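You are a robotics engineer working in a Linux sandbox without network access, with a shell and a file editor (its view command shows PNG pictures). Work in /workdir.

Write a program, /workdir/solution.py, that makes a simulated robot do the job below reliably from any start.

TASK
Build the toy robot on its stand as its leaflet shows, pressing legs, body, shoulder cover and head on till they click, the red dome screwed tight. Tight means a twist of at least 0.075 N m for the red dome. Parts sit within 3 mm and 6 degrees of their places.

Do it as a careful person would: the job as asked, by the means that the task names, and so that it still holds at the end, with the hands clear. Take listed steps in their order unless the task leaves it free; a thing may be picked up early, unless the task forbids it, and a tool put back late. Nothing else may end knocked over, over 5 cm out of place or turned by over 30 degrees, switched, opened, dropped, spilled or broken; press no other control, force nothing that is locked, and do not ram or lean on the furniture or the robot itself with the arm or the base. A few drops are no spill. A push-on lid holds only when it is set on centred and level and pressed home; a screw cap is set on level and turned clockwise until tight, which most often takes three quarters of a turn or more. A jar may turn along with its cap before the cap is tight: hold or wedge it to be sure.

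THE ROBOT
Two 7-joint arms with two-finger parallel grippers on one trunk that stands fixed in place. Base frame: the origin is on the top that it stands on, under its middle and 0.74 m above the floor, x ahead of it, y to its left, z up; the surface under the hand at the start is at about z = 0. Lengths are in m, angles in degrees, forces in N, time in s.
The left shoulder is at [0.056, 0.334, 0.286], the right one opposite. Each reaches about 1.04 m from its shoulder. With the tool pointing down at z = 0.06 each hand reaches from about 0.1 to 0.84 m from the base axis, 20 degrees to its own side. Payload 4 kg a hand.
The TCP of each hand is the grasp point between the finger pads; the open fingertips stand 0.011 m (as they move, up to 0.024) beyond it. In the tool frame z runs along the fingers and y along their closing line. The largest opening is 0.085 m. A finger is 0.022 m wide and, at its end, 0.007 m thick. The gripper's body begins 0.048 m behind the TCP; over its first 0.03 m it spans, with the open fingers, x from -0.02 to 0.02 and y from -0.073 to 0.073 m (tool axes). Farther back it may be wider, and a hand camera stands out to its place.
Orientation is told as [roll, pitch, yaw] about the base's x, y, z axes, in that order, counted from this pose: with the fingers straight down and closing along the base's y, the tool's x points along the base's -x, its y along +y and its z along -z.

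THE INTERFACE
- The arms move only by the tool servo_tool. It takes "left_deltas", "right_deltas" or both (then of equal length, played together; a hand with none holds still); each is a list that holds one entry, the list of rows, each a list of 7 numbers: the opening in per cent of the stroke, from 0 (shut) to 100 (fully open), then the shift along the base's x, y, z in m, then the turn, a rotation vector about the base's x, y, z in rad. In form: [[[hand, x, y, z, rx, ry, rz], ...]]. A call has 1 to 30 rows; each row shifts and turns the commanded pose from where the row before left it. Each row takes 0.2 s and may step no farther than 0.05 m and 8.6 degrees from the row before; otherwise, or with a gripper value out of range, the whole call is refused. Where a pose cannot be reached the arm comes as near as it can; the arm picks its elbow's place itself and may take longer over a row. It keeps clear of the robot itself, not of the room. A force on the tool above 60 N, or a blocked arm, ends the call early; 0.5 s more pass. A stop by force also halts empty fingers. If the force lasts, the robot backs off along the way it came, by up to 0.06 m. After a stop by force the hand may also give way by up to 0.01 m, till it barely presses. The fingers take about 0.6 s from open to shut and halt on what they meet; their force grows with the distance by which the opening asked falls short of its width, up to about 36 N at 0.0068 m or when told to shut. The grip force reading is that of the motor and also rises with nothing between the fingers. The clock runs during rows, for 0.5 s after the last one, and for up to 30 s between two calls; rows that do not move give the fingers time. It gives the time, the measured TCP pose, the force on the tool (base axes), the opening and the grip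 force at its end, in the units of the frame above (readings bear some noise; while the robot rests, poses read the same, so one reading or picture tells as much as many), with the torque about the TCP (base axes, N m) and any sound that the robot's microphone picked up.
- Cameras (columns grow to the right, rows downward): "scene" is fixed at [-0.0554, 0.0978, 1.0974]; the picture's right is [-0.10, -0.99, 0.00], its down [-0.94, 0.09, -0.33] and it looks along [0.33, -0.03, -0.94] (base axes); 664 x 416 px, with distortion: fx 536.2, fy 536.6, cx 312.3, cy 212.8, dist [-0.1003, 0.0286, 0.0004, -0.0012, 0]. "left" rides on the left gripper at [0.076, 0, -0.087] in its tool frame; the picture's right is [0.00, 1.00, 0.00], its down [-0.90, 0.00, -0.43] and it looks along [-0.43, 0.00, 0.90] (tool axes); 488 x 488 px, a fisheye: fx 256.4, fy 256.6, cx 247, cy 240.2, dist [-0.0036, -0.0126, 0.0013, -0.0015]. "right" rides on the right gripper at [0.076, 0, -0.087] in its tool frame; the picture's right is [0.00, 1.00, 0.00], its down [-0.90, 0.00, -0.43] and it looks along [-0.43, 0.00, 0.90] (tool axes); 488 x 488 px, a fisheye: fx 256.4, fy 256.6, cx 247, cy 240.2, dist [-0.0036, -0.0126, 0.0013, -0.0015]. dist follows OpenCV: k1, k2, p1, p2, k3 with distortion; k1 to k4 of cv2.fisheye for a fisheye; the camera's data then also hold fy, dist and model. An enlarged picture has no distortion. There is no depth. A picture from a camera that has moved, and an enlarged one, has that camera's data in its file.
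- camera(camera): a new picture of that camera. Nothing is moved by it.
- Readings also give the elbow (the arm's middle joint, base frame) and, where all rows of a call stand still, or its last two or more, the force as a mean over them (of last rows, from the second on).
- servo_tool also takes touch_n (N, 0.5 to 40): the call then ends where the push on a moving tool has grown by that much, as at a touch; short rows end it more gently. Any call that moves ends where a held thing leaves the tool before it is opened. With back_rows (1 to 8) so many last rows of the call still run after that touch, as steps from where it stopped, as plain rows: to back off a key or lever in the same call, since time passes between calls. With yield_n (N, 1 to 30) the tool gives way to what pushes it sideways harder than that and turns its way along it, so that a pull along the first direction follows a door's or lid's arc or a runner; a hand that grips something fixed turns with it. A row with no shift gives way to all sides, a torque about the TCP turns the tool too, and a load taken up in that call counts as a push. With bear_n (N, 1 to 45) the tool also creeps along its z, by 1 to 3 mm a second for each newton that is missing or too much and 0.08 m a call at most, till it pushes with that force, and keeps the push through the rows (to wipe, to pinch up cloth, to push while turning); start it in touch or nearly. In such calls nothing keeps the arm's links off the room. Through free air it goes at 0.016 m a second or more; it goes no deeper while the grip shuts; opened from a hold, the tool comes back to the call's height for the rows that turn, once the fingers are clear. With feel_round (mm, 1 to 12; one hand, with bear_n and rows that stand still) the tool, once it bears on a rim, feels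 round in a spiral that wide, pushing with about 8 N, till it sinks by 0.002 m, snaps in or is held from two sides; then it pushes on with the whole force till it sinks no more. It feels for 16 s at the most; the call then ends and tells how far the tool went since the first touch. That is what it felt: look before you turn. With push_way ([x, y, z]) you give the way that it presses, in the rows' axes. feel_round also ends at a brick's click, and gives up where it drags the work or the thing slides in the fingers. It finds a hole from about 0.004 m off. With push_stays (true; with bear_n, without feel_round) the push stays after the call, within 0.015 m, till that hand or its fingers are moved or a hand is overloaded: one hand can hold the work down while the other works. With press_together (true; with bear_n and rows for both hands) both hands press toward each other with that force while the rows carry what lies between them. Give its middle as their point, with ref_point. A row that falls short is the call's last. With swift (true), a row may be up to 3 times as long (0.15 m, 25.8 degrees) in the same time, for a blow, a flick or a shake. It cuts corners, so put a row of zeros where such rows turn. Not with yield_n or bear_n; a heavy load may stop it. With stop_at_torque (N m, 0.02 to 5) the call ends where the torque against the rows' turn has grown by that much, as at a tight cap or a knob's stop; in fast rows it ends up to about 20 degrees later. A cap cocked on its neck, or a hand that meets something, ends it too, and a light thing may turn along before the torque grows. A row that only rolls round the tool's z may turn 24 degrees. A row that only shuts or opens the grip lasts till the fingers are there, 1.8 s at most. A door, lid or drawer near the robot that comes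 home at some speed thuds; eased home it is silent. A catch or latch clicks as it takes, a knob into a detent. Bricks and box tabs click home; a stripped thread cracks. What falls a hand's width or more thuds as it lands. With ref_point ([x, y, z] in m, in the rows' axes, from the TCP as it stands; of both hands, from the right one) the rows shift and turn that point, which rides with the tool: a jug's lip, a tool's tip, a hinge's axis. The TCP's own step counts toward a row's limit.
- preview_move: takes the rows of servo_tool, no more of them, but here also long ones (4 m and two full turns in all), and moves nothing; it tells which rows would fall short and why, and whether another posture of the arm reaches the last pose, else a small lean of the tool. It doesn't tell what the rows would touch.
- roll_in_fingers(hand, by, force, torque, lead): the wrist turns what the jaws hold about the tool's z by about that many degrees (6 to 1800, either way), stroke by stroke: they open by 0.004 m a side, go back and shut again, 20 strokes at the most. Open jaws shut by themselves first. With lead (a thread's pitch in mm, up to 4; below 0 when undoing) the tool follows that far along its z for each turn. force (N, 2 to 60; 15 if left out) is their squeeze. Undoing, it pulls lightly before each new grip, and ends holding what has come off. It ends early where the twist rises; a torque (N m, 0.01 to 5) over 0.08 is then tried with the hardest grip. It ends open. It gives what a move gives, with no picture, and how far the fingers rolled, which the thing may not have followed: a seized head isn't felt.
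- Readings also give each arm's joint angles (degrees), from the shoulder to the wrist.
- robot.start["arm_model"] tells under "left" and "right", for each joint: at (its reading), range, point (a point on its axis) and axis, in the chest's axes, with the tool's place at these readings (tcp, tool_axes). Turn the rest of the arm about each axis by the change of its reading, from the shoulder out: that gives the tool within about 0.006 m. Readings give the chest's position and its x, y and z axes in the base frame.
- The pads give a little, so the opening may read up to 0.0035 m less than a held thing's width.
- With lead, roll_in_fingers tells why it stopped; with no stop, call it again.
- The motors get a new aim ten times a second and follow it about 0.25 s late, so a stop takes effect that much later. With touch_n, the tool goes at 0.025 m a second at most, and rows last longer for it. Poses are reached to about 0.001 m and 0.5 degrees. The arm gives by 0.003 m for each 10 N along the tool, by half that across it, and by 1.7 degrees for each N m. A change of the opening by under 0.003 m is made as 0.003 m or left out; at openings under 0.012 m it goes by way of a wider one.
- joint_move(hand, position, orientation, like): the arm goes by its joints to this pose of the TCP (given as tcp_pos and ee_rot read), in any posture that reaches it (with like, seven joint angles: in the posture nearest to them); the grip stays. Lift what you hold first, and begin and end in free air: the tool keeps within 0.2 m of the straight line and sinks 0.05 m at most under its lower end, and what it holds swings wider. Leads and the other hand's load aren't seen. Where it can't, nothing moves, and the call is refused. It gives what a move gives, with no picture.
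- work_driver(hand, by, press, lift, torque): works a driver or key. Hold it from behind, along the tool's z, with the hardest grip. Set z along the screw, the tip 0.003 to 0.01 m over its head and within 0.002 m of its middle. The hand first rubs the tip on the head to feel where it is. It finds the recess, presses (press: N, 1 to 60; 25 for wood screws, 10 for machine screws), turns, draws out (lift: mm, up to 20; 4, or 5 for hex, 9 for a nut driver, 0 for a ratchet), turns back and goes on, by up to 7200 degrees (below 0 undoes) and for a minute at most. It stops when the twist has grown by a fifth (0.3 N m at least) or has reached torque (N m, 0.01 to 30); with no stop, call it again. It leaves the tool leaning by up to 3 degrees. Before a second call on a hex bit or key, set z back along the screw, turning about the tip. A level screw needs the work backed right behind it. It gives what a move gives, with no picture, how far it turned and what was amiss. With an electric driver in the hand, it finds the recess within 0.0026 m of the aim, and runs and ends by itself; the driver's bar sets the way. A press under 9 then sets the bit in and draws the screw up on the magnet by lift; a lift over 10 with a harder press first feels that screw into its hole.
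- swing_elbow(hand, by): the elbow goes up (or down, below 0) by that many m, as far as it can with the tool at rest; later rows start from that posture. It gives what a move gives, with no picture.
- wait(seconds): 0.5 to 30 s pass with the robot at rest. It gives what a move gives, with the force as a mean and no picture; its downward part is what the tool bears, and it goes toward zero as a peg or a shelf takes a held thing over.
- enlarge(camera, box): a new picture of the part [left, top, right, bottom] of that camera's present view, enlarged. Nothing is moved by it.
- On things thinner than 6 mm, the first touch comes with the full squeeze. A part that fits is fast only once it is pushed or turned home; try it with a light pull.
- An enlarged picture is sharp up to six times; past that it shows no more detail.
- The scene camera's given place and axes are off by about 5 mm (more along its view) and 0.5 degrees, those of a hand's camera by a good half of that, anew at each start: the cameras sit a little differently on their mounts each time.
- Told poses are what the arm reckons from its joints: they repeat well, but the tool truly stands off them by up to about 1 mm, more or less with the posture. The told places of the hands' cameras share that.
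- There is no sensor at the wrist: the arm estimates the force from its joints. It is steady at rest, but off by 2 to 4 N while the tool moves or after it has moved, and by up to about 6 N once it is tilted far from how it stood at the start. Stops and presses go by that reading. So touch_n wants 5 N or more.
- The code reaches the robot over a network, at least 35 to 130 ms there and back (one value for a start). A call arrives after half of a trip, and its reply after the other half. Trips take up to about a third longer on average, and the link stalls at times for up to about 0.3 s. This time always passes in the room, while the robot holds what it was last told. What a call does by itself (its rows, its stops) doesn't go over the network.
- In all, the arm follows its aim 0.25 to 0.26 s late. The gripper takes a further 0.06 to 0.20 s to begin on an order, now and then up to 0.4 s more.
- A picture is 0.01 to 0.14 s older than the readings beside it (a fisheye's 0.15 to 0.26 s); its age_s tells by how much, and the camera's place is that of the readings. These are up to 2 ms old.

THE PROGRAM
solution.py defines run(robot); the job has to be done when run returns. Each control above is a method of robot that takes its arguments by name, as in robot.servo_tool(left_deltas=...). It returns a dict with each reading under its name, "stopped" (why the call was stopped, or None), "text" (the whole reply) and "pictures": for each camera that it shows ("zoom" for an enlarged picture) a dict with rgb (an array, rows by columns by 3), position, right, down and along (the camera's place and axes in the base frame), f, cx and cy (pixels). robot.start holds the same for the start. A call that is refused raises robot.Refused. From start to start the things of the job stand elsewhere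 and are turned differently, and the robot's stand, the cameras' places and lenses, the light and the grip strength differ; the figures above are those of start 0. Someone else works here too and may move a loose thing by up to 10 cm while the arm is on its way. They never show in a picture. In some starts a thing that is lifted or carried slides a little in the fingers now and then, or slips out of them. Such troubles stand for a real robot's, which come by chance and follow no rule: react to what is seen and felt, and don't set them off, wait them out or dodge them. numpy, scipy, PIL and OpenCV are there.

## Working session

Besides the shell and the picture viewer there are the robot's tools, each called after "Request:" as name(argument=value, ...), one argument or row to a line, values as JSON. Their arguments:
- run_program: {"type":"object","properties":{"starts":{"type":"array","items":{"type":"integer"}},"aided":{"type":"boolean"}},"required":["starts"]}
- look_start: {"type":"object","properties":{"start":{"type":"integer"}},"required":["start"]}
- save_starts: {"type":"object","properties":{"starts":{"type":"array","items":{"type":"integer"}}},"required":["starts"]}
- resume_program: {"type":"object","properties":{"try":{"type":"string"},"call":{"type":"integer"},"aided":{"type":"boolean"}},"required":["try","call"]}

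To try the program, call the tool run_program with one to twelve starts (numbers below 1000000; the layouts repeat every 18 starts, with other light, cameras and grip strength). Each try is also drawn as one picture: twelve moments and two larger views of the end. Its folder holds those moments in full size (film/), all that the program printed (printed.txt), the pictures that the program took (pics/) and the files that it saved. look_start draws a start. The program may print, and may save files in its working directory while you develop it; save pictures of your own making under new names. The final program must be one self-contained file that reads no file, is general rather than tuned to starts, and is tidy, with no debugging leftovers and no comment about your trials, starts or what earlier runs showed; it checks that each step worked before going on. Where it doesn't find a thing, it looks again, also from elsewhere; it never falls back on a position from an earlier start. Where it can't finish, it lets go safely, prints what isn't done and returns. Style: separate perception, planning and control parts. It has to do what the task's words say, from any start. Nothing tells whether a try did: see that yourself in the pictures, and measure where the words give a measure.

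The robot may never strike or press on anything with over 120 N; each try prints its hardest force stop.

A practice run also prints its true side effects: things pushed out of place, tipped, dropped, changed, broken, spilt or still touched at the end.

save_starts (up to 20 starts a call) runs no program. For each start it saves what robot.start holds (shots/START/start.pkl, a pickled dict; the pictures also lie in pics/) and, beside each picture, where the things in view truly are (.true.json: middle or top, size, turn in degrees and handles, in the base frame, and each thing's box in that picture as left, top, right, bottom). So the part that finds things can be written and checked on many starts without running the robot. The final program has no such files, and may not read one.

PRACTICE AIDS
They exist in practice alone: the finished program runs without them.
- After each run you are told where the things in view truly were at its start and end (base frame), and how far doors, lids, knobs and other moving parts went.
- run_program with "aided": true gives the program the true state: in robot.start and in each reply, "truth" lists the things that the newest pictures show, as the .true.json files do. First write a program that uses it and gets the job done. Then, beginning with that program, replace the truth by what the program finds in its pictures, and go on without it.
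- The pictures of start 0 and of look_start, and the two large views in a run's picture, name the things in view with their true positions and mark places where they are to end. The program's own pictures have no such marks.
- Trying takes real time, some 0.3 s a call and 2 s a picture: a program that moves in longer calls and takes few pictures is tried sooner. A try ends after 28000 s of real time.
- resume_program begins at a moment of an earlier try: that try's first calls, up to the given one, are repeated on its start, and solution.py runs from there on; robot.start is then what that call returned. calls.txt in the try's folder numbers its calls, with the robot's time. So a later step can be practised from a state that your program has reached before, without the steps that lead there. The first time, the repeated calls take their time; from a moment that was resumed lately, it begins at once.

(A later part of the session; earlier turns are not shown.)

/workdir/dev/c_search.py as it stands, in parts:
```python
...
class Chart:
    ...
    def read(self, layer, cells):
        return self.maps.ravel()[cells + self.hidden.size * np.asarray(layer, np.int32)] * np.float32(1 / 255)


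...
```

```bash
cd /workdir/dev; cat c_search.py
```

```text
# ======================================================================================================================
# Perception: the search for a shape's pose
# ======================================================================================================================

CHART_F, BEARINGS, UNKNOWN = 360.0, 8, 0.3
SURE = {'battery': 0.38, 'antenna': 0.33, 'dome': 0.35}


def ramp(value, low, high):
    return np.clip((value - low) / (high - low), 0, 1)


def colour_maps(rgb):
    """For each colour, how well each pixel of a picture without colour cast agrees with it."""
    r, g, b = np.moveaxis(rgb, -1, 0)
    across, up = r - (g + b) / 2, 0.866 * (g - b)
    hue, light = np.degrees(np.arctan2(up, across)), rgb.max(-1)
    strength = np.hypot(across, up) / (light + 20)

    def band(middle, width):
        return ramp(np.abs((hue - middle + 180) % 360 - 180), width + 8, width)

    plain = ramp(strength, 0.3, 0.15)
    dull = np.maximum(plain, 0.8 * band(110, 45) * ramp(light, 110, 70))
    yellow = np.maximum(band(50, 10) * ramp(strength, 0.35, 0.55),
                        0.7 * band(48, 8) * ramp(strength, 0.12, 0.2) * ramp(light, 160, 200))
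    return np.array([band(0, 14) * ramp(strength, 0.12, 0.3), band(215, 25) * ramp(strength, 0.1, 0.25),
                     yellow, band(108, 50) * ramp(strength, 0.08, 0.2), dull,
                     dull * ramp(light, 150, 100), band(36, 10) * ramp(strength, 0.15, 0.28),
                     np.full(hue.shape, 0.7)], np.float32)


def disc(radius):
    return cv2.getStructuringElement(cv2.MORPH_ELLIPSE, (2 * int(radius) + 1,) * 2)


def cloth_map(colours, millimetre):
    """The red and yellow patches that are too broad for any part; a millimetre is so many pixels."""
    found = []
    for colour in (RED, YELLOW):
        mask = cv2.morphologyEx(np.uint8(colours[colour] > 0.72), cv2.MORPH_CLOSE, disc(4 * millimetre))
        core = np.uint8(cv2.distanceTransform(mask, cv2.DIST_L2, 3) > 28 * millimetre)
        found.append(mask * (cv2.distanceTransform(1 - core, cv2.DIST_L2, 3) < 70 * millimetre))
        labels = cv2.connectedComponents(found[-1])[1]
        found[-1] = np.isin(labels, labels[core > 0])
    return np.any(found, 0)


class Chart:
    """A view at a coarse scale, as maps of colours and of the nearness to edges of each bearing."""

    def __init__(self, view):
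        scale = CHART_F / view.f
        rgb = cv2.resize(view.rgb, None, fx=scale, fy=scale, interpolation=cv2.INTER_AREA).astype(np.float32)
        self.centre, self.size = np.float32((view.centre + 0.5) * scale - 0.5), np.array(rgb.shape[1::-1])
        tones = tones_of(rgb, 0.6)
        across, down = (cv2.Sobel(tones, -1, *order, scale=0.25) for order in ((1, 0), (0, 1)))
        steps = [np.linalg.norm(np.cos(a) * down - np.sin(a) * across, axis=2)
                 for a in np.arange(BEARINGS) * np.pi / BEARINGS]
        edges = []
        for k, step in enumerate(steps):
            step = np.maximum(step - 1.2 * steps[k - BEARINGS // 2] - 0.015, 0)
            step *= ramp(step / (cv2.dilate(step, np.ones((3, 3))) + 1e-6), 0.5, 0.9)
            near = step = step / (step + 0.06)
            for share in (0.8, 0.55, 0.3, 0.12):
                step = cv2.dilate(step, np.uint8([[0, 1, 0], [1, 1, 1], [0, 1, 0]]))
                near = np.maximum(near, share * step)
            edges.append(near)
        edges = np.maximum(np.array(edges) - 0.5 * np.min(edges, 0), 0)
        self.hidden = np.pad(np.zeros(self.size[::-1] - 2, np.uint8), 1, constant_values=1)
        self.hidden |= self.covered(view, view.hand)
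        colours = colour_maps(cv2.GaussianBlur(rgb, (0, 0), 0.6) / view.mount.cast)
        maps = np.concatenate([edges, colours, [cloth_map(colours, MM * CHART_F / view.eye[2])]])
        self.maps = (255 * np.where(self.hidden, UNKNOWN, maps)).astype(np.uint8)

    def covered(self, view, boxes):
        """The cells that the boxes cover."""
        mask = np.zeros(self.size[::-1], np.uint8)
        pixels = (view.project(boxes.corners())[0] + 0.5) * CHART_F / view.f
        for corners in np.clip(pixels, -5000, 5000).astype(np.int32).reshape(-1, 8, 2):
            cv2.fillConvexPoly(mask, cv2.convexHull(corners), 1)
        return mask

    def cells(self, plane):
        """The cells of points of the image plane."""
        u = np.clip(plane[..., 0] * CHART_F + (self.centre[0] + 0.5), 0, self.size[0] - 1).astype(np.int32)
        v = np.clip(plane[..., 1] * CHART_F + (self.centre[1] + 0.5), 0, self.size[1] - 1).astype(np.int32)
        return v * int(self.size[0]) + u

    def read(self, layer, cells):
        return self.maps.ravel()[cells + self.hidden.size * np.asarray(layer, np.int32)] * np.float32(1 / 255)


def cells_of(view, points):
    """The cells of the view's chart on which points fall, and which of them the view shows."""
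    cells = view.chart.cells((view.project(points)[0] - view.centre) / view.f)
    return cells, view.chart.hidden.ravel()[cells] == 0


class Sketches:
    """A few edge points and patches of a shape for each way of looking at it."""

    COUNT, EDGES, PATCHES = 150, 64, 20

    def __init__(self, shape):
        height, bearing = np.linspace(-1, 1, self.COUNT), np.arange(self.COUNT) * np.pi * (3 - np.sqrt(5))
        ways = np.c_[np.sqrt(1 - height ** 2)[:, None] * np.c_[np.cos(bearing), np.sin(bearing)], height]
        rows, self.ways = [], np.float32(ways.T)
        for way in ways:
            eye = shape.middle + 0.35 * way
            index, places, out = shape.silhouette(eye)
            tangents = shape.edges['tangent'][index]
            edges = self.spread(np.linalg.norm(np.cross(tangents, way), axis=1) * (0.6 + 0.4 * out.any(1)), self.EDGES)
            index, square = shape.facing(eye)
            patches = index[self.spread(square, self.PATCHES)] if len(index) else np.zeros(self.PATCHES, int)
            rows.append((places[edges], tangents[edges], shape.patches['place'][patches],
                         shape.patches['colour'][patches]))
        self.places, self.tangents, self.patches, self.colours = (np.float32(column) for column in zip(*rows))

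    @staticmethod
    def spread(weights, count):
        """Picks by weight in such an order that the first few are spread evenly, too."""
        shares = (0.3 + np.arange(count) * (np.sqrt(5) - 1) / 2) % 1
        return np.searchsorted(np.cumsum(weights), shares * weights.sum())


sketches_of = functools.cache(Sketches)


def resemblance(shape, T, views, detail=1.0, most=4):
    """How well the shape at each of the poses agrees with the edges and colours in its nearest views."""
    sketches, centres = sketches_of(shape), carry(T, [shape.middle])[:, 0]
    distances = np.array([np.where(cells_of(view, centres)[1], np.linalg.norm(centres - view.eye, axis=1), np.inf)
                          for view in views])
    used = np.isfinite(distances) & (distances <= np.sort(distances, 0)[min(most, len(views)) - 1])
    edges, patches = int(detail * Sketches.EDGES), int(detail * Sketches.PATCHES)
    total = np.zeros(len(T))
    for view, chosen in zip(views, used):
        for rows in np.array_split(np.nonzero(chosen)[0], chosen.sum() // 2000 + 1):
            seen = np.float32(inverse(view.camera) @ T[rows])
            R, p = np.ascontiguousarray(seen[:, :3, :3].transpose(0, 2, 1)), seen[:, None, :3, 3]
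            aspect = ((-(R * p).sum(2) - np.float32(shape.middle)) @ sketches.ways).argmax(1)
            points, tangents = sketches.places[aspect, :edges] @ R + p, sketches.tangents[aspect, :edges] @ R
            plane = points[..., :2] / points[..., 2:]
            along = tangents[..., :2] - plane * tangents[..., 2:]
            bearing = np.rint(np.arctan2(along[..., 1], along[..., 0]) * (BEARINGS / np.pi)).astype(np.int32) % BEARINGS
            points = sketches.patches[aspect, :patches] @ R + p
            colours = view.chart.read(BEARINGS + sketches.colours[aspect, :patches],
                                      view.chart.cells(points[..., :2] / points[..., 2:]))
            total[rows] += view.chart.read(bearing, view.chart.cells(plane)).mean(1) * (0.25 + 0.75 * colours.mean(1))
    return (total + 0.1) / (used.sum(0) + 0.5)


def jiggled(shape, T, shift, degrees, random, level=False):
    """The poses, each shifted and turned about the shape's middle at random; level ones stay level."""
    centres = carry(T, [shape.middle])[..., 0, :]
    size = random.uniform(0.15, 1.3, centres.shape[:-1] + (2,))
    R = rot(random.normal(size=centres.shape) * np.radians(degrees) * size[..., :1] * (EZ if level else 1))
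    moved = centres + random.normal(size=centres.shape) * shift * size[..., 1:] * (1 - EZ if level else 1)
    return pose(R, moved - (R @ centres[..., None])[..., 0]) @ T


def anneal(shape, T, rate, random, level, rounds=10, tries=20):
    """Lets each pose climb to the best rating near it; gives the poses and ratings, the best first."""
    rows = np.arange(len(T))
    for shift in np.geomspace(0.004, 0.0009, rounds):
        trials = np.repeat(T[:, None], tries, 1)
        trials[:, 1:] = jiggled(shape, trials[:, 1:], shift, np.degrees(2.4 * shift / shape.size), random, level)
        ratings = rate(trials.reshape(-1, 4, 4)).reshape(len(T), tries)
        T, best = trials[rows, ratings.argmax(1)], ratings.max(1)
    order = np.argsort(-best)
    return T[order], best[order]


def apart(shape, T, others):
    """How far the shape at the pose T is from lying as at each of the other poses (m)."""
    probes = np.array([shape.low, shape.high, (shape.low[0], shape.high[1], shape.high[2])])
    if not shape.turns:
        probes = probes * EZ
    mine = carry(T @ shape.likenesses(360), probes)
    return np.linalg.norm(carry(others, probes)[..., None, :, :] - mine, axis=-1).max(-1).min(-1)


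def distinct(shape, T, count, gap, crowd):
    """The first poses that differ by the gap, with at most a crowd of them on one spot."""
    centres, kept = carry(T, [shape.middle])[:, 0], []
    left = np.ones(len(T), bool)
    while left.any() and len(kept) < count:
        kept.append(left.argmax())
        near = np.linalg.norm(centres - centres[kept[-1]], axis=1) < 0.35 * shape.size
        if near[kept].sum() < crowd:
            near[near] = apart(shape, T[kept[-1]], T[near]) < gap
        left &= ~near
    return T[kept]


def lookalikes(shape, T):
    """The poses in which the shape's main piece fills about the same room."""
    main = shape.pieces[0]
    pivot = shape.middle if main.circular else main.centre
    turns = Rotation.create_group('O').as_matrix()
    turns = turns[(np.abs(np.log(np.abs(turns) @ main.half / main.half)) < 0.15).all(1)]
    return distinct(shape, T @ pose(turns, pivot - turns @ pivot), 8, 0.003, 8)


def evidence(shape, T, views, blockers):
    """The share of the expected edges and colours that the views show, and the sum of what speaks for the pose."""
    found = expected = coloured = faces = 0.0
    for view in views:
        outline = Outline(shape, T, view, blockers)
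        if len(outline) > 3:
            found += outline.match(view.mount.doubt)[1] @ outline.weight
            expected += outline.weight.sum()
            index, square = shape.facing(carry(inverse(T), [view.eye])[0])
            if len(index):
                points = carry(T, shape.patches['place'][index])
                cells, shown = cells_of(view, points)
                square = square * (shown & ~view.blocked(points, blockers))
                coloured += view.chart.read(BEARINGS + shape.patches['colour'][index], cells) @ square
                faces += square.sum()
    share = found / (expected + 8) * (0.25 + 0.75 * (coloured + 0.5) / (faces + 0.5))
    return share, (found - 0.3 * expected - 2.0 * (faces - coloured)) * shape.step


class Thing:
    """A thing of some kind, where it is believed to be."""

    def __init__(self, kind, T, share=1.0):
        self.kind, self.shape, self.pose, self.share = kind, SHAPES[kind], T, share

    @property
    def boxes(self):
        return self.shape.boxes.at(self.pose)

    @property
    def middle(self):
        return carry(self.pose, [self.shape.middle])[0]


def boxes_of(things):
    return Boxes.join(thing.boxes for thing in things)


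def lattice(low, high, pitch):
    """Points on the table between two corners."""
    x, y = np.meshgrid(np.arange(low[0], high[0], pitch), np.arange(low[1], high[1], pitch))
    return np.stack([x, y, 0 * x], -1)


def top_heights(points, fixed):
    """The heights of the highest of the upright boxes over each point, or of the table."""
    tops = fixed.frames[:, 2, 3] + fixed.halves[:, 2]
    over = fixed.grown(EZ).distances(points) < 0
    return np.max(over * tops, -1, initial=0.0)


def tinted(views, points, colour):
    """The share of the views that show this colour at each point."""
    total, count = np.zeros((2,) + points.shape[:-1])
    for view in views:
        cells, shown = cells_of(view, points)
        total, count = total + shown * view.chart.read(BEARINGS + colour, cells), count + shown
    return total / np.maximum(count, 1)


def busy(views, points, radius, known, past_cloths):
    """How clearly edges of crossing bearings, not those of the known boxes, lie within the radius of each point."""
    best = np.zeros(len(points))
    for view in views:
        chart, (cells, shown) = view.chart, cells_of(view, points)
        explained = chart.hidden | chart.covered(view, known) | (chart.maps[BEARINGS + CLOTH] > 127) * past_cloths
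        layers = chart.maps[:BEARINGS] * (1 - cv2.dilate(explained.astype(np.uint8), disc(4)))
        window = np.ones((2 * int(radius * CHART_F / view.eye[2]) + 1,) * 2)
        near = np.array([cv2.dilate(cv2.blur(layer, (5, 5)), window) for layer in layers])
        best = np.maximum(best, shown * np.minimum(near, np.roll(near, BEARINGS // 2, 0)).max(0).ravel()[cells] / 255)
    return best


def plates_of(things):
    """The boards without their holders."""
    return Boxes.join(SHAPES['board'].boxes.at(thing.pose) for thing in things if thing.kind.endswith('board'))


def solids_of(things):
    """All boxes but those of the boards' plates."""
    return Boxes.join(Boxes(thing.boxes.frames[k:], thing.boxes.halves[k:])
                      for thing in things for k in [int(thing.kind.endswith('board'))])


def cores_of(things):
    """The room in which no part can be."""
    return Boxes.join([plates_of(things), boxes_of(thing for thing in things if thing.kind in (*COUNTS, 'stand'))])


def level_guesses(kind, views, low, high, random):
    """Poses in which a furnishing of this kind could stand between two corners of the table."""
    spots, (rest, yaw, spread) = lattice(low, high, 0.008).reshape(-1, 3), FURNISHINGS[kind]
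    spots = spots[tinted(views, spots, SHAPES[kind].pieces[0].colour) > 0.5]
    count = 60000 if len(spots) else 0
    return pose(turn(EZ, yaw + random.uniform(-spread, spread, count)), random.choice(spots, count)) @ rest


def upright_guesses(views, low, high, others, effort):
    """A round part standing at every spot where edges show."""
    spots = lattice(low, high, 0.002).reshape(-1, 3)
    spots = spots + top_heights(spots, plates_of(others))[:, None] * EZ
    return pose(p=spots[busy(views, spots + 0.03 * EZ, 0.015, boxes_of(o for o in others if o.kind in COUNTS), effort == 1) > 0.25])


def loose_guesses(kind, views, low, high, others, random, effort):
    """Poses in which a part could lie, going by its colour; only a greater effort looks beside the cloths."""
    shape, spots = SHAPES[kind], lattice(low, high, 0.004)
    colour, reach = shape.pieces[0].colour, 0.3 * shape.size * (kind == 'collar')
    likely = np.max([tinted(views, spots + (x, y, z), colour) for z in (0.015, 0.035)
                     for x, y in {(0, 0), (reach, 0), (0, reach)}], 0) > 0.3
    spots = spots[likely]
    spots = spots[busy(views, spots + 0.015 * EZ, 0.35 * shape.size, solids_of(others), effort == 1) > 0.25]
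    spots = spots[cores_of(others).distances(spots + 0.015 * EZ).min(1, initial=1.0) > 0]
    rests, margins = (np.array(column) for column in zip(*shape.rests))
    odds = (np.minimum(margins, 40) + 10) * np.where(rests[:, 2, 2] > 0.99, 3, 1)
    count = effort * min(60000, 250 * len(spots))
    spots = random.choice(spots, count) + random.uniform(-0.002, 0.002, (count, 3)) * (1 - EZ)
    leans = rot(random.normal(size=(count, 3)) * (0.22, 0.22, 0) * (random.random((count, 1)) < 0.5))
    T = pose(turn(EZ, random.uniform(0, 360, count)) @ leans, spots) @ random.choice(rests, count, p=odds / odds.sum())
    floor = top_heights(spots, plates_of(others)) * np.where(angle(leans) > 4, random.random(count), 1)
    return shifted(T, (floor - carry(T, shape.hull)[..., 2].min(1))[:, None] * EZ)


def resting(kind):
    """What is known beforehand of the pose of a thing of this kind that is roughly placed."""
    return belief((0.01, 0.01, 1e-6), (1e-4, 1e-4, 10.0)) if kind in FURNISHINGS else belief(0.01, 15.0)


def best_fits(kind, T, views, others, random, count, chains, rivals=()):
    """Refines the likeliest of the poses; gives the best of them and of the rivals that overlap nothing else."""
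    shape, level, blockers = SHAPES[kind], kind in FURNISHINGS, boxes_of(others)
    cores = cores_of(others)

    def rate(poses, detail=1.0, most=4):
        lowest = carry(poses, shape.hull)[..., 2].min(1)
        return resemblance(shape, poses, views, detail, most) * ramp(lowest, -0.012, -0.003)

    def free(poses, boxes):
        return shape.boxes.at(poses).gap(boxes, 0.001) > -0.004

    for detail, most, keep in ((0.3, 1, 50 * chains), (1.0, 4, 15 * chains)):
        T = T[np.argsort(-rate(T, detail, most))[:keep]] if len(T) else T
    T = distinct(shape, T[free(T, cores)], chains, 0.012, 10)
    if not len(T):
        return list(rivals)
    T = distinct(shape, anneal(shape, T, rate, random, level, 8, 14)[0], 3 * count + 3, 0.008, 3)
    if kind == 'stand' or not level:
        T = np.concatenate([lookalikes(shape, each) for each in T])
        T = T[T[:, 2, 2] > 0.99] if level else T
    fits = []
    T = distinct(shape, anneal(shape, T, rate, random, level)[0], 4 * count + 4, 0.004, 5)
    for each in [*T, *(rival.pose for rival in rivals)]:
        near = [view for view in views if cells_of(view, carry(each, shape.hull))[1].any()]
        each = fit(shape, each, near, blockers, 0.002, resting(kind))[0]
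        fits.append((evidence(shape, each, near, blockers), each))
    found = []
    for (share, _), each in sorted(fits, key=lambda entry: -entry[0][1]):
        if len(found) < count and free(each, Boxes.join([cores, boxes_of(found)])):
            found.append(Thing(kind, each, share))
    return found


def seek(kind, views, low, high, others, random, count=1):
    """Finds up to so many things of a kind between two corners of the table, trying harder if it is in doubt."""
    if kind in FURNISHINGS:
        return best_fits(kind, level_guesses(kind, views, low, high, random), views, others, random, count, 100)
    found = []
    for effort in (1, 4):
        T = [loose_guesses(kind, views, low, high, others, random, effort)]
        if not SHAPES[kind].turns:
            T.append(upright_guesses(views, low, high, others, effort))
        found = best_fits(kind, np.concatenate(T), views, others, random, count, 60 * effort + 30 * count, found)
        if sum(thing.share > SURE.get(kind, 0.45) for thing in found) == count:
            break
    return found


def calibrate(things, views, spreads):
    """Moves the cameras on their mounts, and the things with them, until all views agree."""
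    mounts, starts = list(dict.fromkeys(view.mount for view in views)), [thing.pose for thing in things]
    unknowns = mounts + views + things
    columns = dict(zip(unknowns, np.arange(6 * len(unknowns)).reshape(-1, 6)))
    for spread in spreads:
        normal, pull = np.zeros((6 * len(unknowns),) * 2), np.zeros(6 * len(unknowns))
        priors = ([(belief((0.0025, 0.0025, 0.005), 0.3), mount.offset, np.eye(4), np.zeros(3)) for mount in mounts]
                  + [(belief(0.0004, 0.05), view.sag, np.eye(4), np.zeros(3)) for view in views]
                  + [(resting(thing.kind), thing.pose, start, thing.middle) for thing, start in zip(things, starts)])
        for own, (prior, now, expected, centre) in zip(columns.values(), priors):
            normal[np.ix_(own, own)], pull[own] = prior, prior @ step_between(now, expected, centre)
        for thing in things:
            blockers = boxes_of(other for other in things if other is not thing)
            for outline in (Outline(thing.shape, thing.pose, view, blockers) for view in views):
                if len(outline) > 3:
                    view, (rows, misses, _) = outline.view, outline.equations(spread, thing.middle)
                    R = view.camera[:3, :3]
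                    lens = -np.c_[rows[:, :3] @ R, np.cross(outline.points - view.eye, rows[:, :3]) @ R]
                    rows, own = np.c_[lens, lens, rows], np.r_[columns[view.mount], columns[view], columns[thing]]
                    normal[np.ix_(own, own)] += rows.T @ rows
                    pull[own] += rows.T @ misses
        steps = dict(zip(unknowns, np.linalg.solve(normal, pull).reshape(-1, 6)))
        for mount in mounts:
            mount.offset, mount.doubt = mount.offset @ nudged(np.eye(4), steps[mount], np.zeros(3)), 0.0005
        for view in views:
            view.sag = view.sag @ nudged(np.eye(4), steps[view], np.zeros(3))
        for thing in things:
            thing.pose = nudged(thing.pose, steps[thing], thing.middle)


def find_boards(views, random):
    """The two boards with their holders; the cameras are calibrated on them."""
    def weight(board):
        return evidence(board.shape, board.pose, views, NOTHING)[1]

    plates = seek('board', views, (0.15, -0.4), (0.45, 0.95), [], random, 2)
    calibrate(plates, views, np.geomspace(0.012, 0.0006, 12))
    options = [[max((Thing(kind, plate.pose @ flip) for flip in plate.shape.likenesses()), key=weight)
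                for kind, plate in zip(('post board', 'slot board'), order)] for order in (plates, plates[::-1])]
    boards = max(options, key=lambda option: sum(map(weight, option)))
    calibrate(boards, views, np.geomspace(0.003, 0.0005, 5))
    return [board for board in boards if evidence(board.shape, board.pose, views, NOTHING)[0] > 0.3]


def find_cloths(views, low, high, things):
    """Upright boxes round the room that the cloths may take, going by their outlines in the views."""
    pitch = 0.012
    spots = lattice(np.subtract(low, 0.15), np.add(high, 0.15), pitch).reshape(-1, 3)
    heights = np.zeros(len(spots))
    for z in np.arange(0.01, 0.075, 0.015):
        cloth = tinted(views, spots + z * EZ, CLOTH) > 0.6
        heights[cloth & (heights > z - 0.011) & (boxes_of(things).distances(spots + z * EZ).min(1) > 0.006)] = z + 0.01
    spots, heights = spots[heights > 0], heights[heights > 0]
    return Boxes(pose(p=spots + heights[:, None] * EZ / 2), np.c_[np.full((len(spots), 2), pitch / 2), heights / 2])
```

```bash
cd /workdir/dev; cat x_survey.py t_cal.py t_detect.py both.sh show.py fake.py; sed -n 1,45p devfit.py; cat t_miss.py; ls /workdir /workdir/runs
```

```text
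import pickle,time
UNSEEN = Boxes.spanning((0.0, 0.7, -1.5, 1.5, 0.0, 0.11), (0.49, 0.7, -1.5, 1.5, 0.0, 0.2), (0.54, 0.7, -1.5, 1.5, 0.0, 0.3))
def move(H,T):
    ob=Boxes.join([UNSEEN,TABLE,WALL_AND_SHELF,SIDE_WALL,MAST,H.other.chain.boxes(H.other.posture)]); hb=hand_boxes(STROKE)
    _,q,aw=H.chain.postures(T[None])
    if not len(q): return False
    ok=H.chain.room(q,ob,hb)>0.015; q,aw=q[ok],aw[ok]
    for k in np.argsort(aw+np.abs(q-H.posture).max(1))[:3]:
        ro=Router(H.chain,ob,hb,[H.posture,q[k]]); way=ro.route()
        if way is None: print('no route'); continue
        last=H.posture
        for v in way:
            for w in ro.pieces(last,v):
                H.swing(w,T if w is way[-1] else None); dq=np.abs(np.degrees(H.posture-w)).max()
                if dq>12: print('dq',dq,np.degrees(last).round(),np.degrees(w).round(),np.degrees(H.posture).round())
            last=v
        return True
    return False
def camera_at(eye,yaw,tilt):
    R=turn(EZ,yaw)@turn(EY,-tilt)@TOOL_DOWN
    return pose(R,np.array(eye)-R@CAMERA_PLACE)
def park(H):
    s=1 if H.side=='left' else -1
    if not move(H,pose(turn(EZ,0.)@TOOL_DOWN,(0.25,0.75 if s>0 else -0.52,0.3))): print('park failed')
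def run(robot):
    rd=dict(robot.start); L,R=Hand(robot,'left',rd),Hand(robot,'right',rd); L.other,R.other=R,L
    out=[]; truth={}
    for H,rows in ((R,((0,0.22,(0.05,-0.15,-0.35)),(180,0.35,(-0.42,-0.25,-0.05)))),(L,((0,0.22,(0.85,0.65,0.45,0.25)),(180,0.35,(0.15,0.35,0.55,0.75,0.92))))):
        park(H.other)
        for yaw,x,ys in rows:
            for y in ys:
                for dx,dyaw in ((0,0),(0.04,0),(0,25),(0,-25),(0.04,25),(0.04,-25)):
                    if move(H,camera_at((x+dx,y,0.36),yaw+dyaw,-7.)): break
                else: print('skip',H.side,yaw,y); continue
                if dx or dyaw: print('alt',H.side,yaw,y,dx,dyaw)
                H.rest(); v=H.photograph((0,-0.33),0.66,2)
                out.append(dict(side=H.side,rgb=cv2.imencode('.png',v.rgb)[1],told=v.told,f=v.f,centre=v.centre,tool=H.tool,width=H.width,q=H.posture))
                for t in rd.get('truth',[]): truth[(t['name'],tuple(t['centre']))]=t
    print('t',rd['t'])
    pickle.dump((out,list(truth.values())),open('out.pkl','wb'))
exec(open('/workdir/dev/t_detect.py').read().split("if __name__")[0])
CREDIBLE=0.05
for st in map(int,sys.argv[1:]):
    vs,truth,m=survey(st); rnd=np.random.default_rng(1); things=[]; t0=time.time()
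    
    for n in range(3):
        things=find_boards(vs,rnd)
        if len(things)==2: break
        print('again')
    low,high=np.sort([t.middle for t in things],0); things+=seek('stand',vs,low-(.2,0,0),high+(.2,0,0),things,rnd); calibrate(things,vs,np.geomspace(0.002,0.0004,4))
    t1=time.time(); s0=[]
    for x in things: x.share=evidence(x.shape,x.pose,vs,NONE)[0]
    print(st,f'{t1-t0:.0f}s {time.time()-t1:.0f}s',' '.join(check(x,truth) for x in things),*[np.r_[x.pose[:3,3]*1000,heading(x.pose[:3,0])].round(1) for x in things],'\n    ',*[np.r_[o.offset[:3,3]*1000,np.degrees(rotvec(o.offset[:3,:3]))] for o in m.values()],np.abs([np.r_[v.sag[:3,3]*1000,np.degrees(rotvec(v.sag[:3,:3]))] for v in vs]).max(0),flush=True)
    pickle.dump(([(x.kind,x.pose,x.share) for x in things],{k:o.offset for k,o in m.items()},[v.sag for v in vs]),open(f'/tmp/cal{st}.pkl','wb'))
import os; os.environ['OMP_NUM_THREADS']=os.environ['OPENBLAS_NUM_THREADS']='1'
exec(open('/workdir/dev/devfit.py').read()); cv2.setNumThreads(1)
NAME={'stand':'robot stand','foot':'robot foot','hip':'robot hip block','battery':'green battery','panel':'robot chest panel','arm':'robot arm','collar':'robot collar','antenna':'robot antenna','leg':'robot leg','body':'robot body','cover':'robot shoulder cover','head':'robot head','dome':'red dome'}
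def check(th,truth):
    ts=[t for t in truth if t['name']==NAME.get(th.kind) or th.kind=='dome' and 'dome' in t['name']]
    if not ts: return f'{th.kind[:3]}:{th.share*100:.0f}'
    t=min(ts,key=lambda t:np.linalg.norm(th.middle-t['centre'])); d=np.linalg.norm(th.middle-t['centre'])*1000; dt=slant(th.pose[:3,2])-t['tilt']
    dy=(heading(th.pose[:3,0])-t['yaw']+180)%360-180; n=th.shape.turns
    dy=0 if not n or (th.kind=='leg' and t['tilt']>45) else (dy+180/n)%(360/n)-180/n
    if t['tilt']>45 and th.pose[2,0]**2>.5: dy=0
    if th.kind=='arm': dy=(dy+360)%360-180
    if th.kind=='collar' and abs(dt)>6: dt=180-dt-2*t['tilt']
    bad=d>5 or abs(dt)>6 or abs(dy)>6
    return f"{th.kind[:3]}:{th.share*100:.0f}"+(f"!!(d{d:.0f} t{dt:.0f} y{dy:.0f})" if bad else '')
def calibrated(st):
    vs,truth,m=survey(st); things,offs,sags=pickle.load(open(f'/tmp/cal{st}.pkl','rb'))
    for k in m: m[k].offset=offs[k]; m[k].doubt=0.0005
    for v,s in zip(vs,sags): v.sag=s
    return vs,truth,m,[Thing(*x) for x in things]
if __name__=='__main__':
  for st in map(int,sys.argv[1:]):
    vs,truth,m,things=calibrated(st); rnd=np.random.default_rng(1); t0=time.time(); msg=[]
    y=[x.middle[1] for x in things]; lo,hi=(0.02,min(y)-.24),(0.53,max(y)+.24)
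    for kind,n in COUNTS.items():
        f=seek(kind,vs,lo,hi,things,rnd,n); things+=f
        msg+=[check(x,truth) for x in f]+[f'{kind[:3]}:MISS!!']*(n-len(f))
    print(st,f'{time.time()-t0:.0f}s',' '.join(msg),flush=True)
    pickle.dump([(x.kind,x.pose,x.share) for x in things],open(f'/tmp/det{st}.pkl','wb'))
#!/bin/bash
(python3 $1 0 1 2 3 4 5 24 25 26 > /tmp/a.txt &  python3 $1 27 28 29 30 31 32 33 34 35 > /tmp/b.txt; wait); cat /tmp/a.txt /tmp/b.txt
import pickle,cv2,numpy as np
def gam(im,g=0.7): return (255*(im/255.)**g).astype(np.uint8)
def grid(ims,cols,out='/workdir/pics/m.png',size=None):
    ims=[cv2.resize(i,(size,size*i.shape[0]//i.shape[1]),interpolation=cv2.INTER_AREA) if size else i for i in ims]
    h=max(i.shape[0] for i in ims); w=max(i.shape[1] for i in ims)
    W=np.zeros((h*((len(ims)+cols-1)//cols),w*min(cols,len(ims)),3),np.uint8)
    for k,i in enumerate(ims): W[k//cols*h:k//cols*h+i.shape[0],k%cols*w:k%cols*w+i.shape[1]]=i
    cv2.imwrite(out,W[...,::-1])
def label(im,t):
    im=np.ascontiguousarray(im).copy(); cv2.putText(im,str(t),(3,14),0,0.5,(255,255,0)); return im
# kinematic stand-in for the robot, to catch errors before a run
import pickle,numpy as np
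from scipy.spatial.transform import Rotation
class Fake:
    class Refused(Exception): pass
    def __init__(s,k): s.start=pickle.load(open(f'/workdir/shots/{k}/start.pkl','rb')); s.r=dict(s.start); s.n=0
    def joint_move(s,hand,position,orientation,like):
        s.r['t']+=1+np.abs(np.array(like)-s.r[hand+'_joint angles']).max()/20; s.n+=1
        s.r.update({hand+'_tcp_pos':position,hand+'_ee_rot':orientation,hand+'_joint angles':like}); return dict(s.r)
    def wait(s,seconds): return dict(s.r)
    def enlarge(s,camera,box): return dict(s.r,pictures={'zoom':dict(s.start['pictures'][camera],f=700.)})
import sys,pickle,time,json
sys.path.insert(0,'/workdir/dev')
for f in ('a_geometry','b_shapes','b_models','c_fit','c_search','d_kinematics'): exec(open(f'/workdir/dev/{f}.py').read())
from show import *
np.set_printoptions(precision=2,suppress=True,linewidth=170)
NONE=Boxes.spanning()
def mkview(d,mounts): return View(d,mounts[d['side']],Boxes.join([finger_boxes(d['width']),Boxes(PALM.frames[:2],PALM.halves[:2])]).grown(0.001).at(d['tool']))
def draw(view,items,blockers=NONE,scale=1):
    im=gam(view.rgb); im=cv2.resize(im,None,fx=scale,fy=scale,interpolation=cv2.INTER_CUBIC)
    for shape,T in items:
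        o=Outline(shape,T,view,blockers)
        if not len(o): continue
        m,q=o.match(0.0005)
        for u,qq in zip(o.pixels,q): cv2.circle(im,tuple(int(x) for x in ((u+.5)*scale-.5)*8),6,(0,255,0) if qq>0.3 else (255,0,255),-1,cv2.LINE_AA,3)
    return im
def score(shape,T,views,blockers=NONE,spread=0.0006):
    a=b=0
    for v in views:
        o=Outline(shape,T,v,blockers)
        if len(o)>3: a+=(o.match(spread)[1]*o.weight).sum(); b+=o.weight.sum()
    return a/max(b,1)
def bundle(items,mounts,spreads,dims=True,jitter=True,verbose=True,dimsig=0.002):
    """items: list of [kind,T,views,(blockers)]; changes SHAPES, mounts and T in place"""
    ms=list(mounts.values()); kinds=sorted(set(i[0] for i in items)); orig={k:[(p.centre.copy(),p.half.copy()) for p in SHAPES[k].pieces] for k in kinds}
    views=list({id(v):v for i in items for v in i[2]}.values()); vi={id(v):k for k,v in enumerate(views)}
    for v in views:
        if not hasattr(v,'jit'): v.jit=np.zeros(3)
    o_it=6*len(ms); o_v=o_it+6*len(items); o=o_v+3*len(views); o_k={}
    for k in kinds: o_k[k]=o; o+=6*len(SHAPES[k].pieces)
    for sp in spreads:
        H=np.zeros((o,o)); g=np.zeros(o); rms=[]
        for n,it in enumerate(items):
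            sh=SHAPES[it[0]]; T=it[1]; c=carry(T,[sh.middle])[0]
            H[o_it+6*n:o_it+6*n+6,o_it+6*n:o_it+6*n+6]+=belief(0.01,10.)
            for v in it[2]:
                ol=Outline(sh,T,v,it[3] if len(it)>3 else NONE)
                if len(ol)<4: continue
                rows,b,w=ol.equations(sp,c); pu=ol.pulls()*w[:,None]; Rc=v.camera[:3,:3]
                J=np.zeros((len(b),o)); m=ms.index(v.mount)
                J[:,6*m:6*m+6]=-np.c_[pu@Rc,np.cross(ol.points-v.eye,pu)@Rc]
                J[:,o_it+6*n:o_it+6*n+6]=rows; k=o_v+3*vi[id(v)]; J[:,k:k+3]=-pu
                pl=pu@T[:3,:3]; pc=sh.edges['piece'][ol.index]
                for j,p in enumerate(sh.pieces):
                    s=pc==j; k=o_k[it[0]]+6*j
                    rel=(ol.local[s]-p.centre)/np.maximum(p.half,1e-6)
exec(open('/workdir/dev/t_view.py').read())
ims=[]; KIND={v:k for k,v in NAME.items()}
for st in SURVEYS:
    vs,truth,m,_=calibrated(st); det=[Thing(*x) for x in pickle.load(open(f'/tmp/det{st}.pkl','rb'))]
    for t in truth:
        k=KIND.get(t['name'])
        ds=[d for d in det if d.kind==k]
        if k in COUNTS and (not ds or '!!' in check(min(ds,key=lambda d:np.linalg.norm(d.middle-t['centre'])),[t])):
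            c=crops(vs,np.array(t['centre']),0.06,1,190,maps=SHAPES[k].pieces[0].colour,items=[(d.shape,d.pose) for d in ds]); c[0]=label(c[0],f"{st} {k} {t['centre'][0]} t{t['tilt']}"); ims+=c
    for d in det:
        if d.kind in ('dome','head') and d.share<0.4:
            c=crops(vs,d.middle,0.04,2,190,items=[(d.shape,d.pose)]); c[0]=label(c[0],f"{st} {d.kind} {d.middle[0]:.2f} {d.share:.2f}"); ims+=c
grid(ims,10)
/workdir:
dev
mont.py
pics
runs
shots
solution.py
start0
tools_truth.py

/workdir/runs:
002_start16
003_start0
004_start0
005_start7
006_start0
007_start10
007_start2
008_start0
008_start1
008_start2
008_start3
008_start4
008_start5
009_start24
009_start25
009_start26
009_start27
009_start28
009_start29
009_start30
009_start31
009_start32
009_start33
009_start34
009_start35
```

```bash
cd /workdir/dev; (./both.sh t_detect.py > /tmp/det.txt 2>&1 &) ; ls ../pics ../runs/006_start0; sed -n 60,91p devfit.py; cat t_view.py
```

```text
../pics:
leaf.png
m.png
m0.png
m1.png
m2.png

../runs/006_start0:
calls.txt
film
film.png
out.pkl
pics
printed.txt
solution.py
                    ax=[0,1] if p.face is None else [a for a in range(3) if p.face[a]==0]; a,b=k+3+ax[0],k+3+ax[1]
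                    H[a,a]+=1e13;H[b,b]+=1e13;H[a,b]-=1e13;H[b,a]-=1e13
        x=np.linalg.solve(H,g)
        for m,mo in enumerate(ms): mo.offset=mo.offset@pose(rot(x[6*m+3:6*m+6]),x[6*m:6*m+3])
        for n,it in enumerate(items): it[1]=nudged(it[1],x[o_it+6*n:o_it+6*n+6],carry(it[1],[SHAPES[it[0]].middle])[0])
        for k,v in enumerate(views): d=x[o_v+3*k:o_v+3*k+3]; v.jit+=d; v.told[:3,3]+=d
        if dims:
            for kd in kinds:
                ps=SHAPES[kd].pieces
                for j,p in enumerate(ps):
                    k=o_k[kd]+6*j; p.centre=p.centre+x[k:k+3]; p.half=np.abs(p.half+x[k+3:k+6]*(p.half>1e-6))
                SHAPES[kd]=Shape(*ps,step=SHAPES[kd].step/MM)
    r=np.array(rms).sum(0)
    if verbose: print('rms mm',1000*np.sqrt(r[0]/r[1]),'jit',1000*np.std([v.jit for v in views],0),[np.r_[m.offset[:3,3]*1000,np.degrees(rotvec(m.offset[:3,:3]))] for m in ms])
    sig=np.sqrt(np.diag(np.linalg.inv(H))); return {k:sig[o_k[k]:o_k[k]+6*len(SHAPES[k].pieces)].reshape(-1,6) for k in kinds}
def report(sig):
    for k,s in sig.items():
        print(k)
        for p,ss in zip(SHAPES[k].pieces,s):
            print('   ','mark' if p.face is not None else 'post' if p.circular else 'blck',' | '.join(f'{(c-h)*1e3:6.1f} {(c+h)*1e3:6.1f} ({2e3*h:5.1f}){"?" if max(a,b)>0.0004 else " "}' for c,h,a,b in zip(p.centre,p.half,ss[:3],ss[3:])))
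SURVEYS={**{k:f'/workdir/runs/008_start{k}' for k in range(6)},**{k:f'/workdir/runs/009_start{k}' for k in range(24,36)}}
def loadview(o,mounts):
    p=dict(rgb=cv2.imdecode(o['rgb'],1),right=o['told'][:3,0],down=o['told'][:3,1],along=o['told'][:3,2],position=o['told'][:3,3],f=o['f'],cx=o['centre'][0],cy=o['centre'][1])
    v=mkview(dict(p,side=o['side'],width=o['width'],tool=o['tool']),mounts); v.side=o['side']; return v
def survey(k):
    out,truth=pickle.load(open(SURVEYS[k]+'/out.pkl','rb')); m={'left':Mount(),'right':Mount()}
    vs=[loadview(o,m) for o in out]
    for s in m: m[s].cast=colour_cast([v for v in vs if v.side==s])
    return vs,truth,m
def ortho(v,x,y,z=0.009,res=0.0004):
    X,Y=np.meshgrid(np.arange(x[1],x[0],-res),np.arange(y[1],y[0],-res),indexing='ij')
    return sample(v.rgb,v.project(np.stack([X,Y,X*0+z],-1))[0])
exec(open('/workdir/dev/t_detect.py').read().split("if __name__")[0])
def crops(vs,p,half=0.05,n=2,size=200,items=(),maps=None):
    out=[]
    for v in sorted((v for v in vs if cells_of(v,np.array([p]))[1][0]),key=lambda v:np.linalg.norm(v.eye-p))[:n]:
        u,d=v.project(np.array([p])); r=half*v.f/d[0]; k=size/(2*r)
        M=np.array([[k,0,size/2-k*u[0,0]],[0,k,size/2-k*u[0,1]]])
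        im=cv2.warpAffine(gam(v.rgb),M,(size,size),flags=cv2.INTER_CUBIC)
        for sh,T in items:
            o=Outline(sh,T,v,NONE)
            if len(o):
                for uu,qq in zip(o.pixels@M[:,:2].T+M[:,2],o.match(0.0005)[1]): cv2.circle(im,tuple(int(x) for x in uu*8),5,(0,255,0) if qq>0.3 else (255,0,255),-1,cv2.LINE_AA,3)
        out.append(im)
        if maps is not None:
            mp=cv2.resize(v.chart.maps.reshape(-1,*v.chart.hidden.shape)[BEARINGS+maps],tuple(v.size)); out.append(np.dstack([cv2.warpAffine(mp,M,(size,size))]*3))
    return out+[np.zeros((size,size,3),np.uint8)]*(n*(1+(maps is not None))-len(out))
```

View /workdir/start0/pics/000_scene.png

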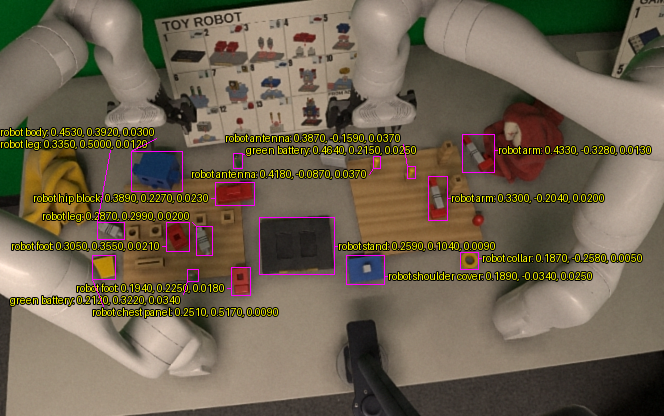

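```bash
cd /workdir/dev; sleep 100; cat /tmp/det.txt; cat > /tmp/g.py <<'E'
exec(open('/workdir/dev/devfit.py').read()); exec(open('/workdir/dev/e_grasps.py').read())
for k in COUNTS:
    s=SHAPES[k]; print(k,round(s.size,3),[(tuple(T[2,:3].round(2).tolist()),round(m)) for T,m in s.rests])
E
python3 /tmp/g.py
```

```text
0 14s bod:68 cov:70 hip:68 foo:60 foo:63 pan:68 col:59 ant:57 ant:56 hea:65 arm:66 arm:56 dom:59 bat:55 bat:60 leg:68 leg:65
1 15s bod:72 cov:66 hip:64 foo:65 foo:63 pan:62!!(d3 t-0 y-180) col:60 ant:54 ant:55 hea:66 arm:59 arm:55!!(d1 t0 y-180) dom:64 bat:49 bat:27!!(d138 t86 y0) leg:64 leg:67
2 13s bod:62 cov:65 hip:66 foo:62 foo:57 pan:61 col:70 ant:54 ant:51 hea:60 arm:59 arm:52 dom:60 bat:52 bat:52 leg:68 leg:58
3 15s bod:67 cov:68 hip:64 foo:63 foo:66 pan:59!!(d1 t1 y180) col:65 ant:55 ant:52 hea:65 arm:61 arm:57 dom:60 bat:48 bat:63 leg:68 leg:67
4 15s bod:60 cov:71 hip:61 foo:64 foo:59 pan:52 col:72 ant:59 ant:56 hea:70 arm:65 arm:57 dom:63 bat:49 bat:47 leg:65 leg:65
5 14s bod:69 cov:68 hip:65 foo:64 foo:59 pan:61 col:70 ant:54 ant:49 hea:62 arm:56!!(d2 t1 y-180) arm:56 dom:58 bat:54 bat:53 leg:66 leg:70
24 15s bod:67 cov:69 hip:60 foo:54 foo:56 pan:64!!(d1 t-4 y-180) col:65 ant:57 ant:51 hea:65 arm:61 arm:60 dom:62 bat:47 bat:51 leg:64 leg:66
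25 17s bod:72 cov:68 hip:69 foo:67 foo:67 pan:68 col:77 ant:55 ant:59 hea:45 arm:64 arm:63 dom:56 bat:54 bat:60 leg:74 leg:34!!(d12 t68 y0)
26 16s bod:70 cov:69 hip:64 foo:57 foo:56 pan:56 col:68 ant:55 ant:54 hea:58 arm:61 arm:54 dom:52 bat:60 bat:54 leg:69 leg:68
27 15s bod:69 cov:67 hip:66 foo:63 foo:64 pan:61 col:64 ant:57 ant:52 hea:62 arm:64 arm:61 dom:63 bat:56 bat:49 leg:71 leg:70
28 14s bod:61 cov:66 hip:63 foo:63 foo:63 pan:61 col:69 ant:59 ant:59 hea:67 arm:67 arm:63 dom:65 bat:55 bat:50 leg:62 leg:68
29 14s bod:66 cov:66 hip:66 foo:64 foo:62 pan:57 col:64 ant:58 ant:52 hea:65 arm:64 arm:59 dom:58 bat:55 bat:50 leg:67 leg:66
30 19s bod:73 cov:65 hip:74 foo:66 foo:69 pan:69 col:69 ant:55 ant:57 hea:65 arm:63 arm:55 dom:55 bat:57 bat:64 leg:69 leg:69
31 14s bod:72 cov:67 hip:70 foo:65 foo:65 pan:63 col:66 ant:60 ant:56 hea:64 arm:67 arm:58 dom:69 bat:59 bat:60 leg:72 leg:73
32 15s bod:65 cov:71 hip:66 foo:63 foo:59 pan:63 col:72 ant:62 ant:55 hea:64 arm:65 arm:67 dom:56 bat:53 bat:54 leg:68 leg:72
33 15s bod:73 cov:66 hip:73 foo:68 foo:67 pan:64 col:48 ant:56 ant:56 hea:68 arm:63 arm:57 dom:63 bat:58 bat:57 leg:68 leg:60
34 16s bod:72 cov:71 hip:70 foo:63 foo:60 pan:58 col:52 ant:49 ant:56 hea:61 arm:67 arm:51 dom:58 bat:60 bat:61 leg:70 leg:68
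35 14s bod:70 cov:67 hip:70 foo:64 foo:65 pan:58 col:74 ant:59 ant:58 hea:67 arm:62 arm:60 dom:57 bat:56 bat:53 leg:64 leg:68
body 0.139 [((0.86, -0.0, 0.51), 11), ((0.0, 1.0, 0.0), 12), ((0.0, 0.0, 1.0), 38), ((0.0, -0.22, -0.98), 25), ((-0.0, -1.0, 0.0), 50), ((-0.86, 0.0, 0.51), 11)]
cover 0.096 [((1.0, 0.0, 0.0), 14), ((0.62, 0.0, -0.79), 23), ((-0.0, 1.0, 0.0), 19), ((-0.0, 0.77, -0.63), 20), ((0.0, 0.0, 1.0), 66), ((-0.0, 0.0, -1.0), 13), ((0.0, -0.77, -0.63), 20), ((-0.0, -1.0, 0.0), 19), ((-0.62, 0.0, -0.79), 23), ((-1.0, 0.0, 0.0), 14)]
hip 0.09 [((1.0, 0.0, 0.0), 11), ((-0.0, 1.0, 0.0), 24), ((-0.0, 0.74, -0.67), 18), ((0.0, 0.0, 1.0), 59), ((-0.0, 0.0, -1.0), 24)]
foot 0.069 [((1.0, 0.0, 0.0), 33), ((0.0, 0.0, 1.0), 57), ((-0.0, 0.0, -1.0), 36), ((0.0, -0.99, -0.13), 11), ((-1.0, 0.0, 0.0), 33)]
panel 0.069 [((0.88, 0.47, -0.0), 11), ((0.0, 1.0, 0.0), 19), ((-0.0, 0.89, 0.46), 9), ((-0.0, 0.07, -1.0), 24), ((-0.0, -1.0, 0.0), 69), ((-0.88, 0.47, -0.0), 11)]
collar 0.052 [((1.0, 0.0, 0.0), 16), ((0.0, 0.0, 1.0), 74), ((-0.0, 0.0, -1.0), 74)]
antenna 0.055 [((1.0, -0.0, 0.06), 45), ((0.0, 0.0, 1.0), 4), ((-0.0, 0.0, -1.0), 17)]
head 0.085 [((1.0, 0.0, 0.0), 35), ((0.32, 0.0, -0.95), 12), ((-0.0, 1.0, 0.0), 44), ((-0.0, 0.42, -0.91), 19), ((0.0, 0.0, 1.0), 46), ((-0.0, 0.0, -1.0), 5), ((0.0, -0.42, -0.91), 19), ((-0.0, -1.0, 0.0), 44), ((-0.32, 0.0, -0.95), 12), ((-1.0, 0.0, 0.0), 35)]
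arm 0.099 [((1.0, -0.0, 0.04), 37), ((0.0, 1.0, -0.02), 46), ((-0.0, 0.0, -1.0), 18), ((-0.0, -1.0, -0.02), 46), ((-0.97, 0.0, 0.25), 15)]
dome 0.04 [((1.0, 0.0, 0.0), 10), ((0.0, 0.0, 1.0), 46), ((-0.0, 0.0, -1.0), 37)]
battery 0.054 [((1.0, 0.0, 0.0), 45), ((0.0, 0.0, 1.0), 16), ((-0.0, 0.0, -1.0), 6)]
leg 0.069 [((1.0, 0.0, 0.0), 26), ((0.0, 0.0, 1.0), 11), ((-0.0, 0.0, -1.0), 9)]
```

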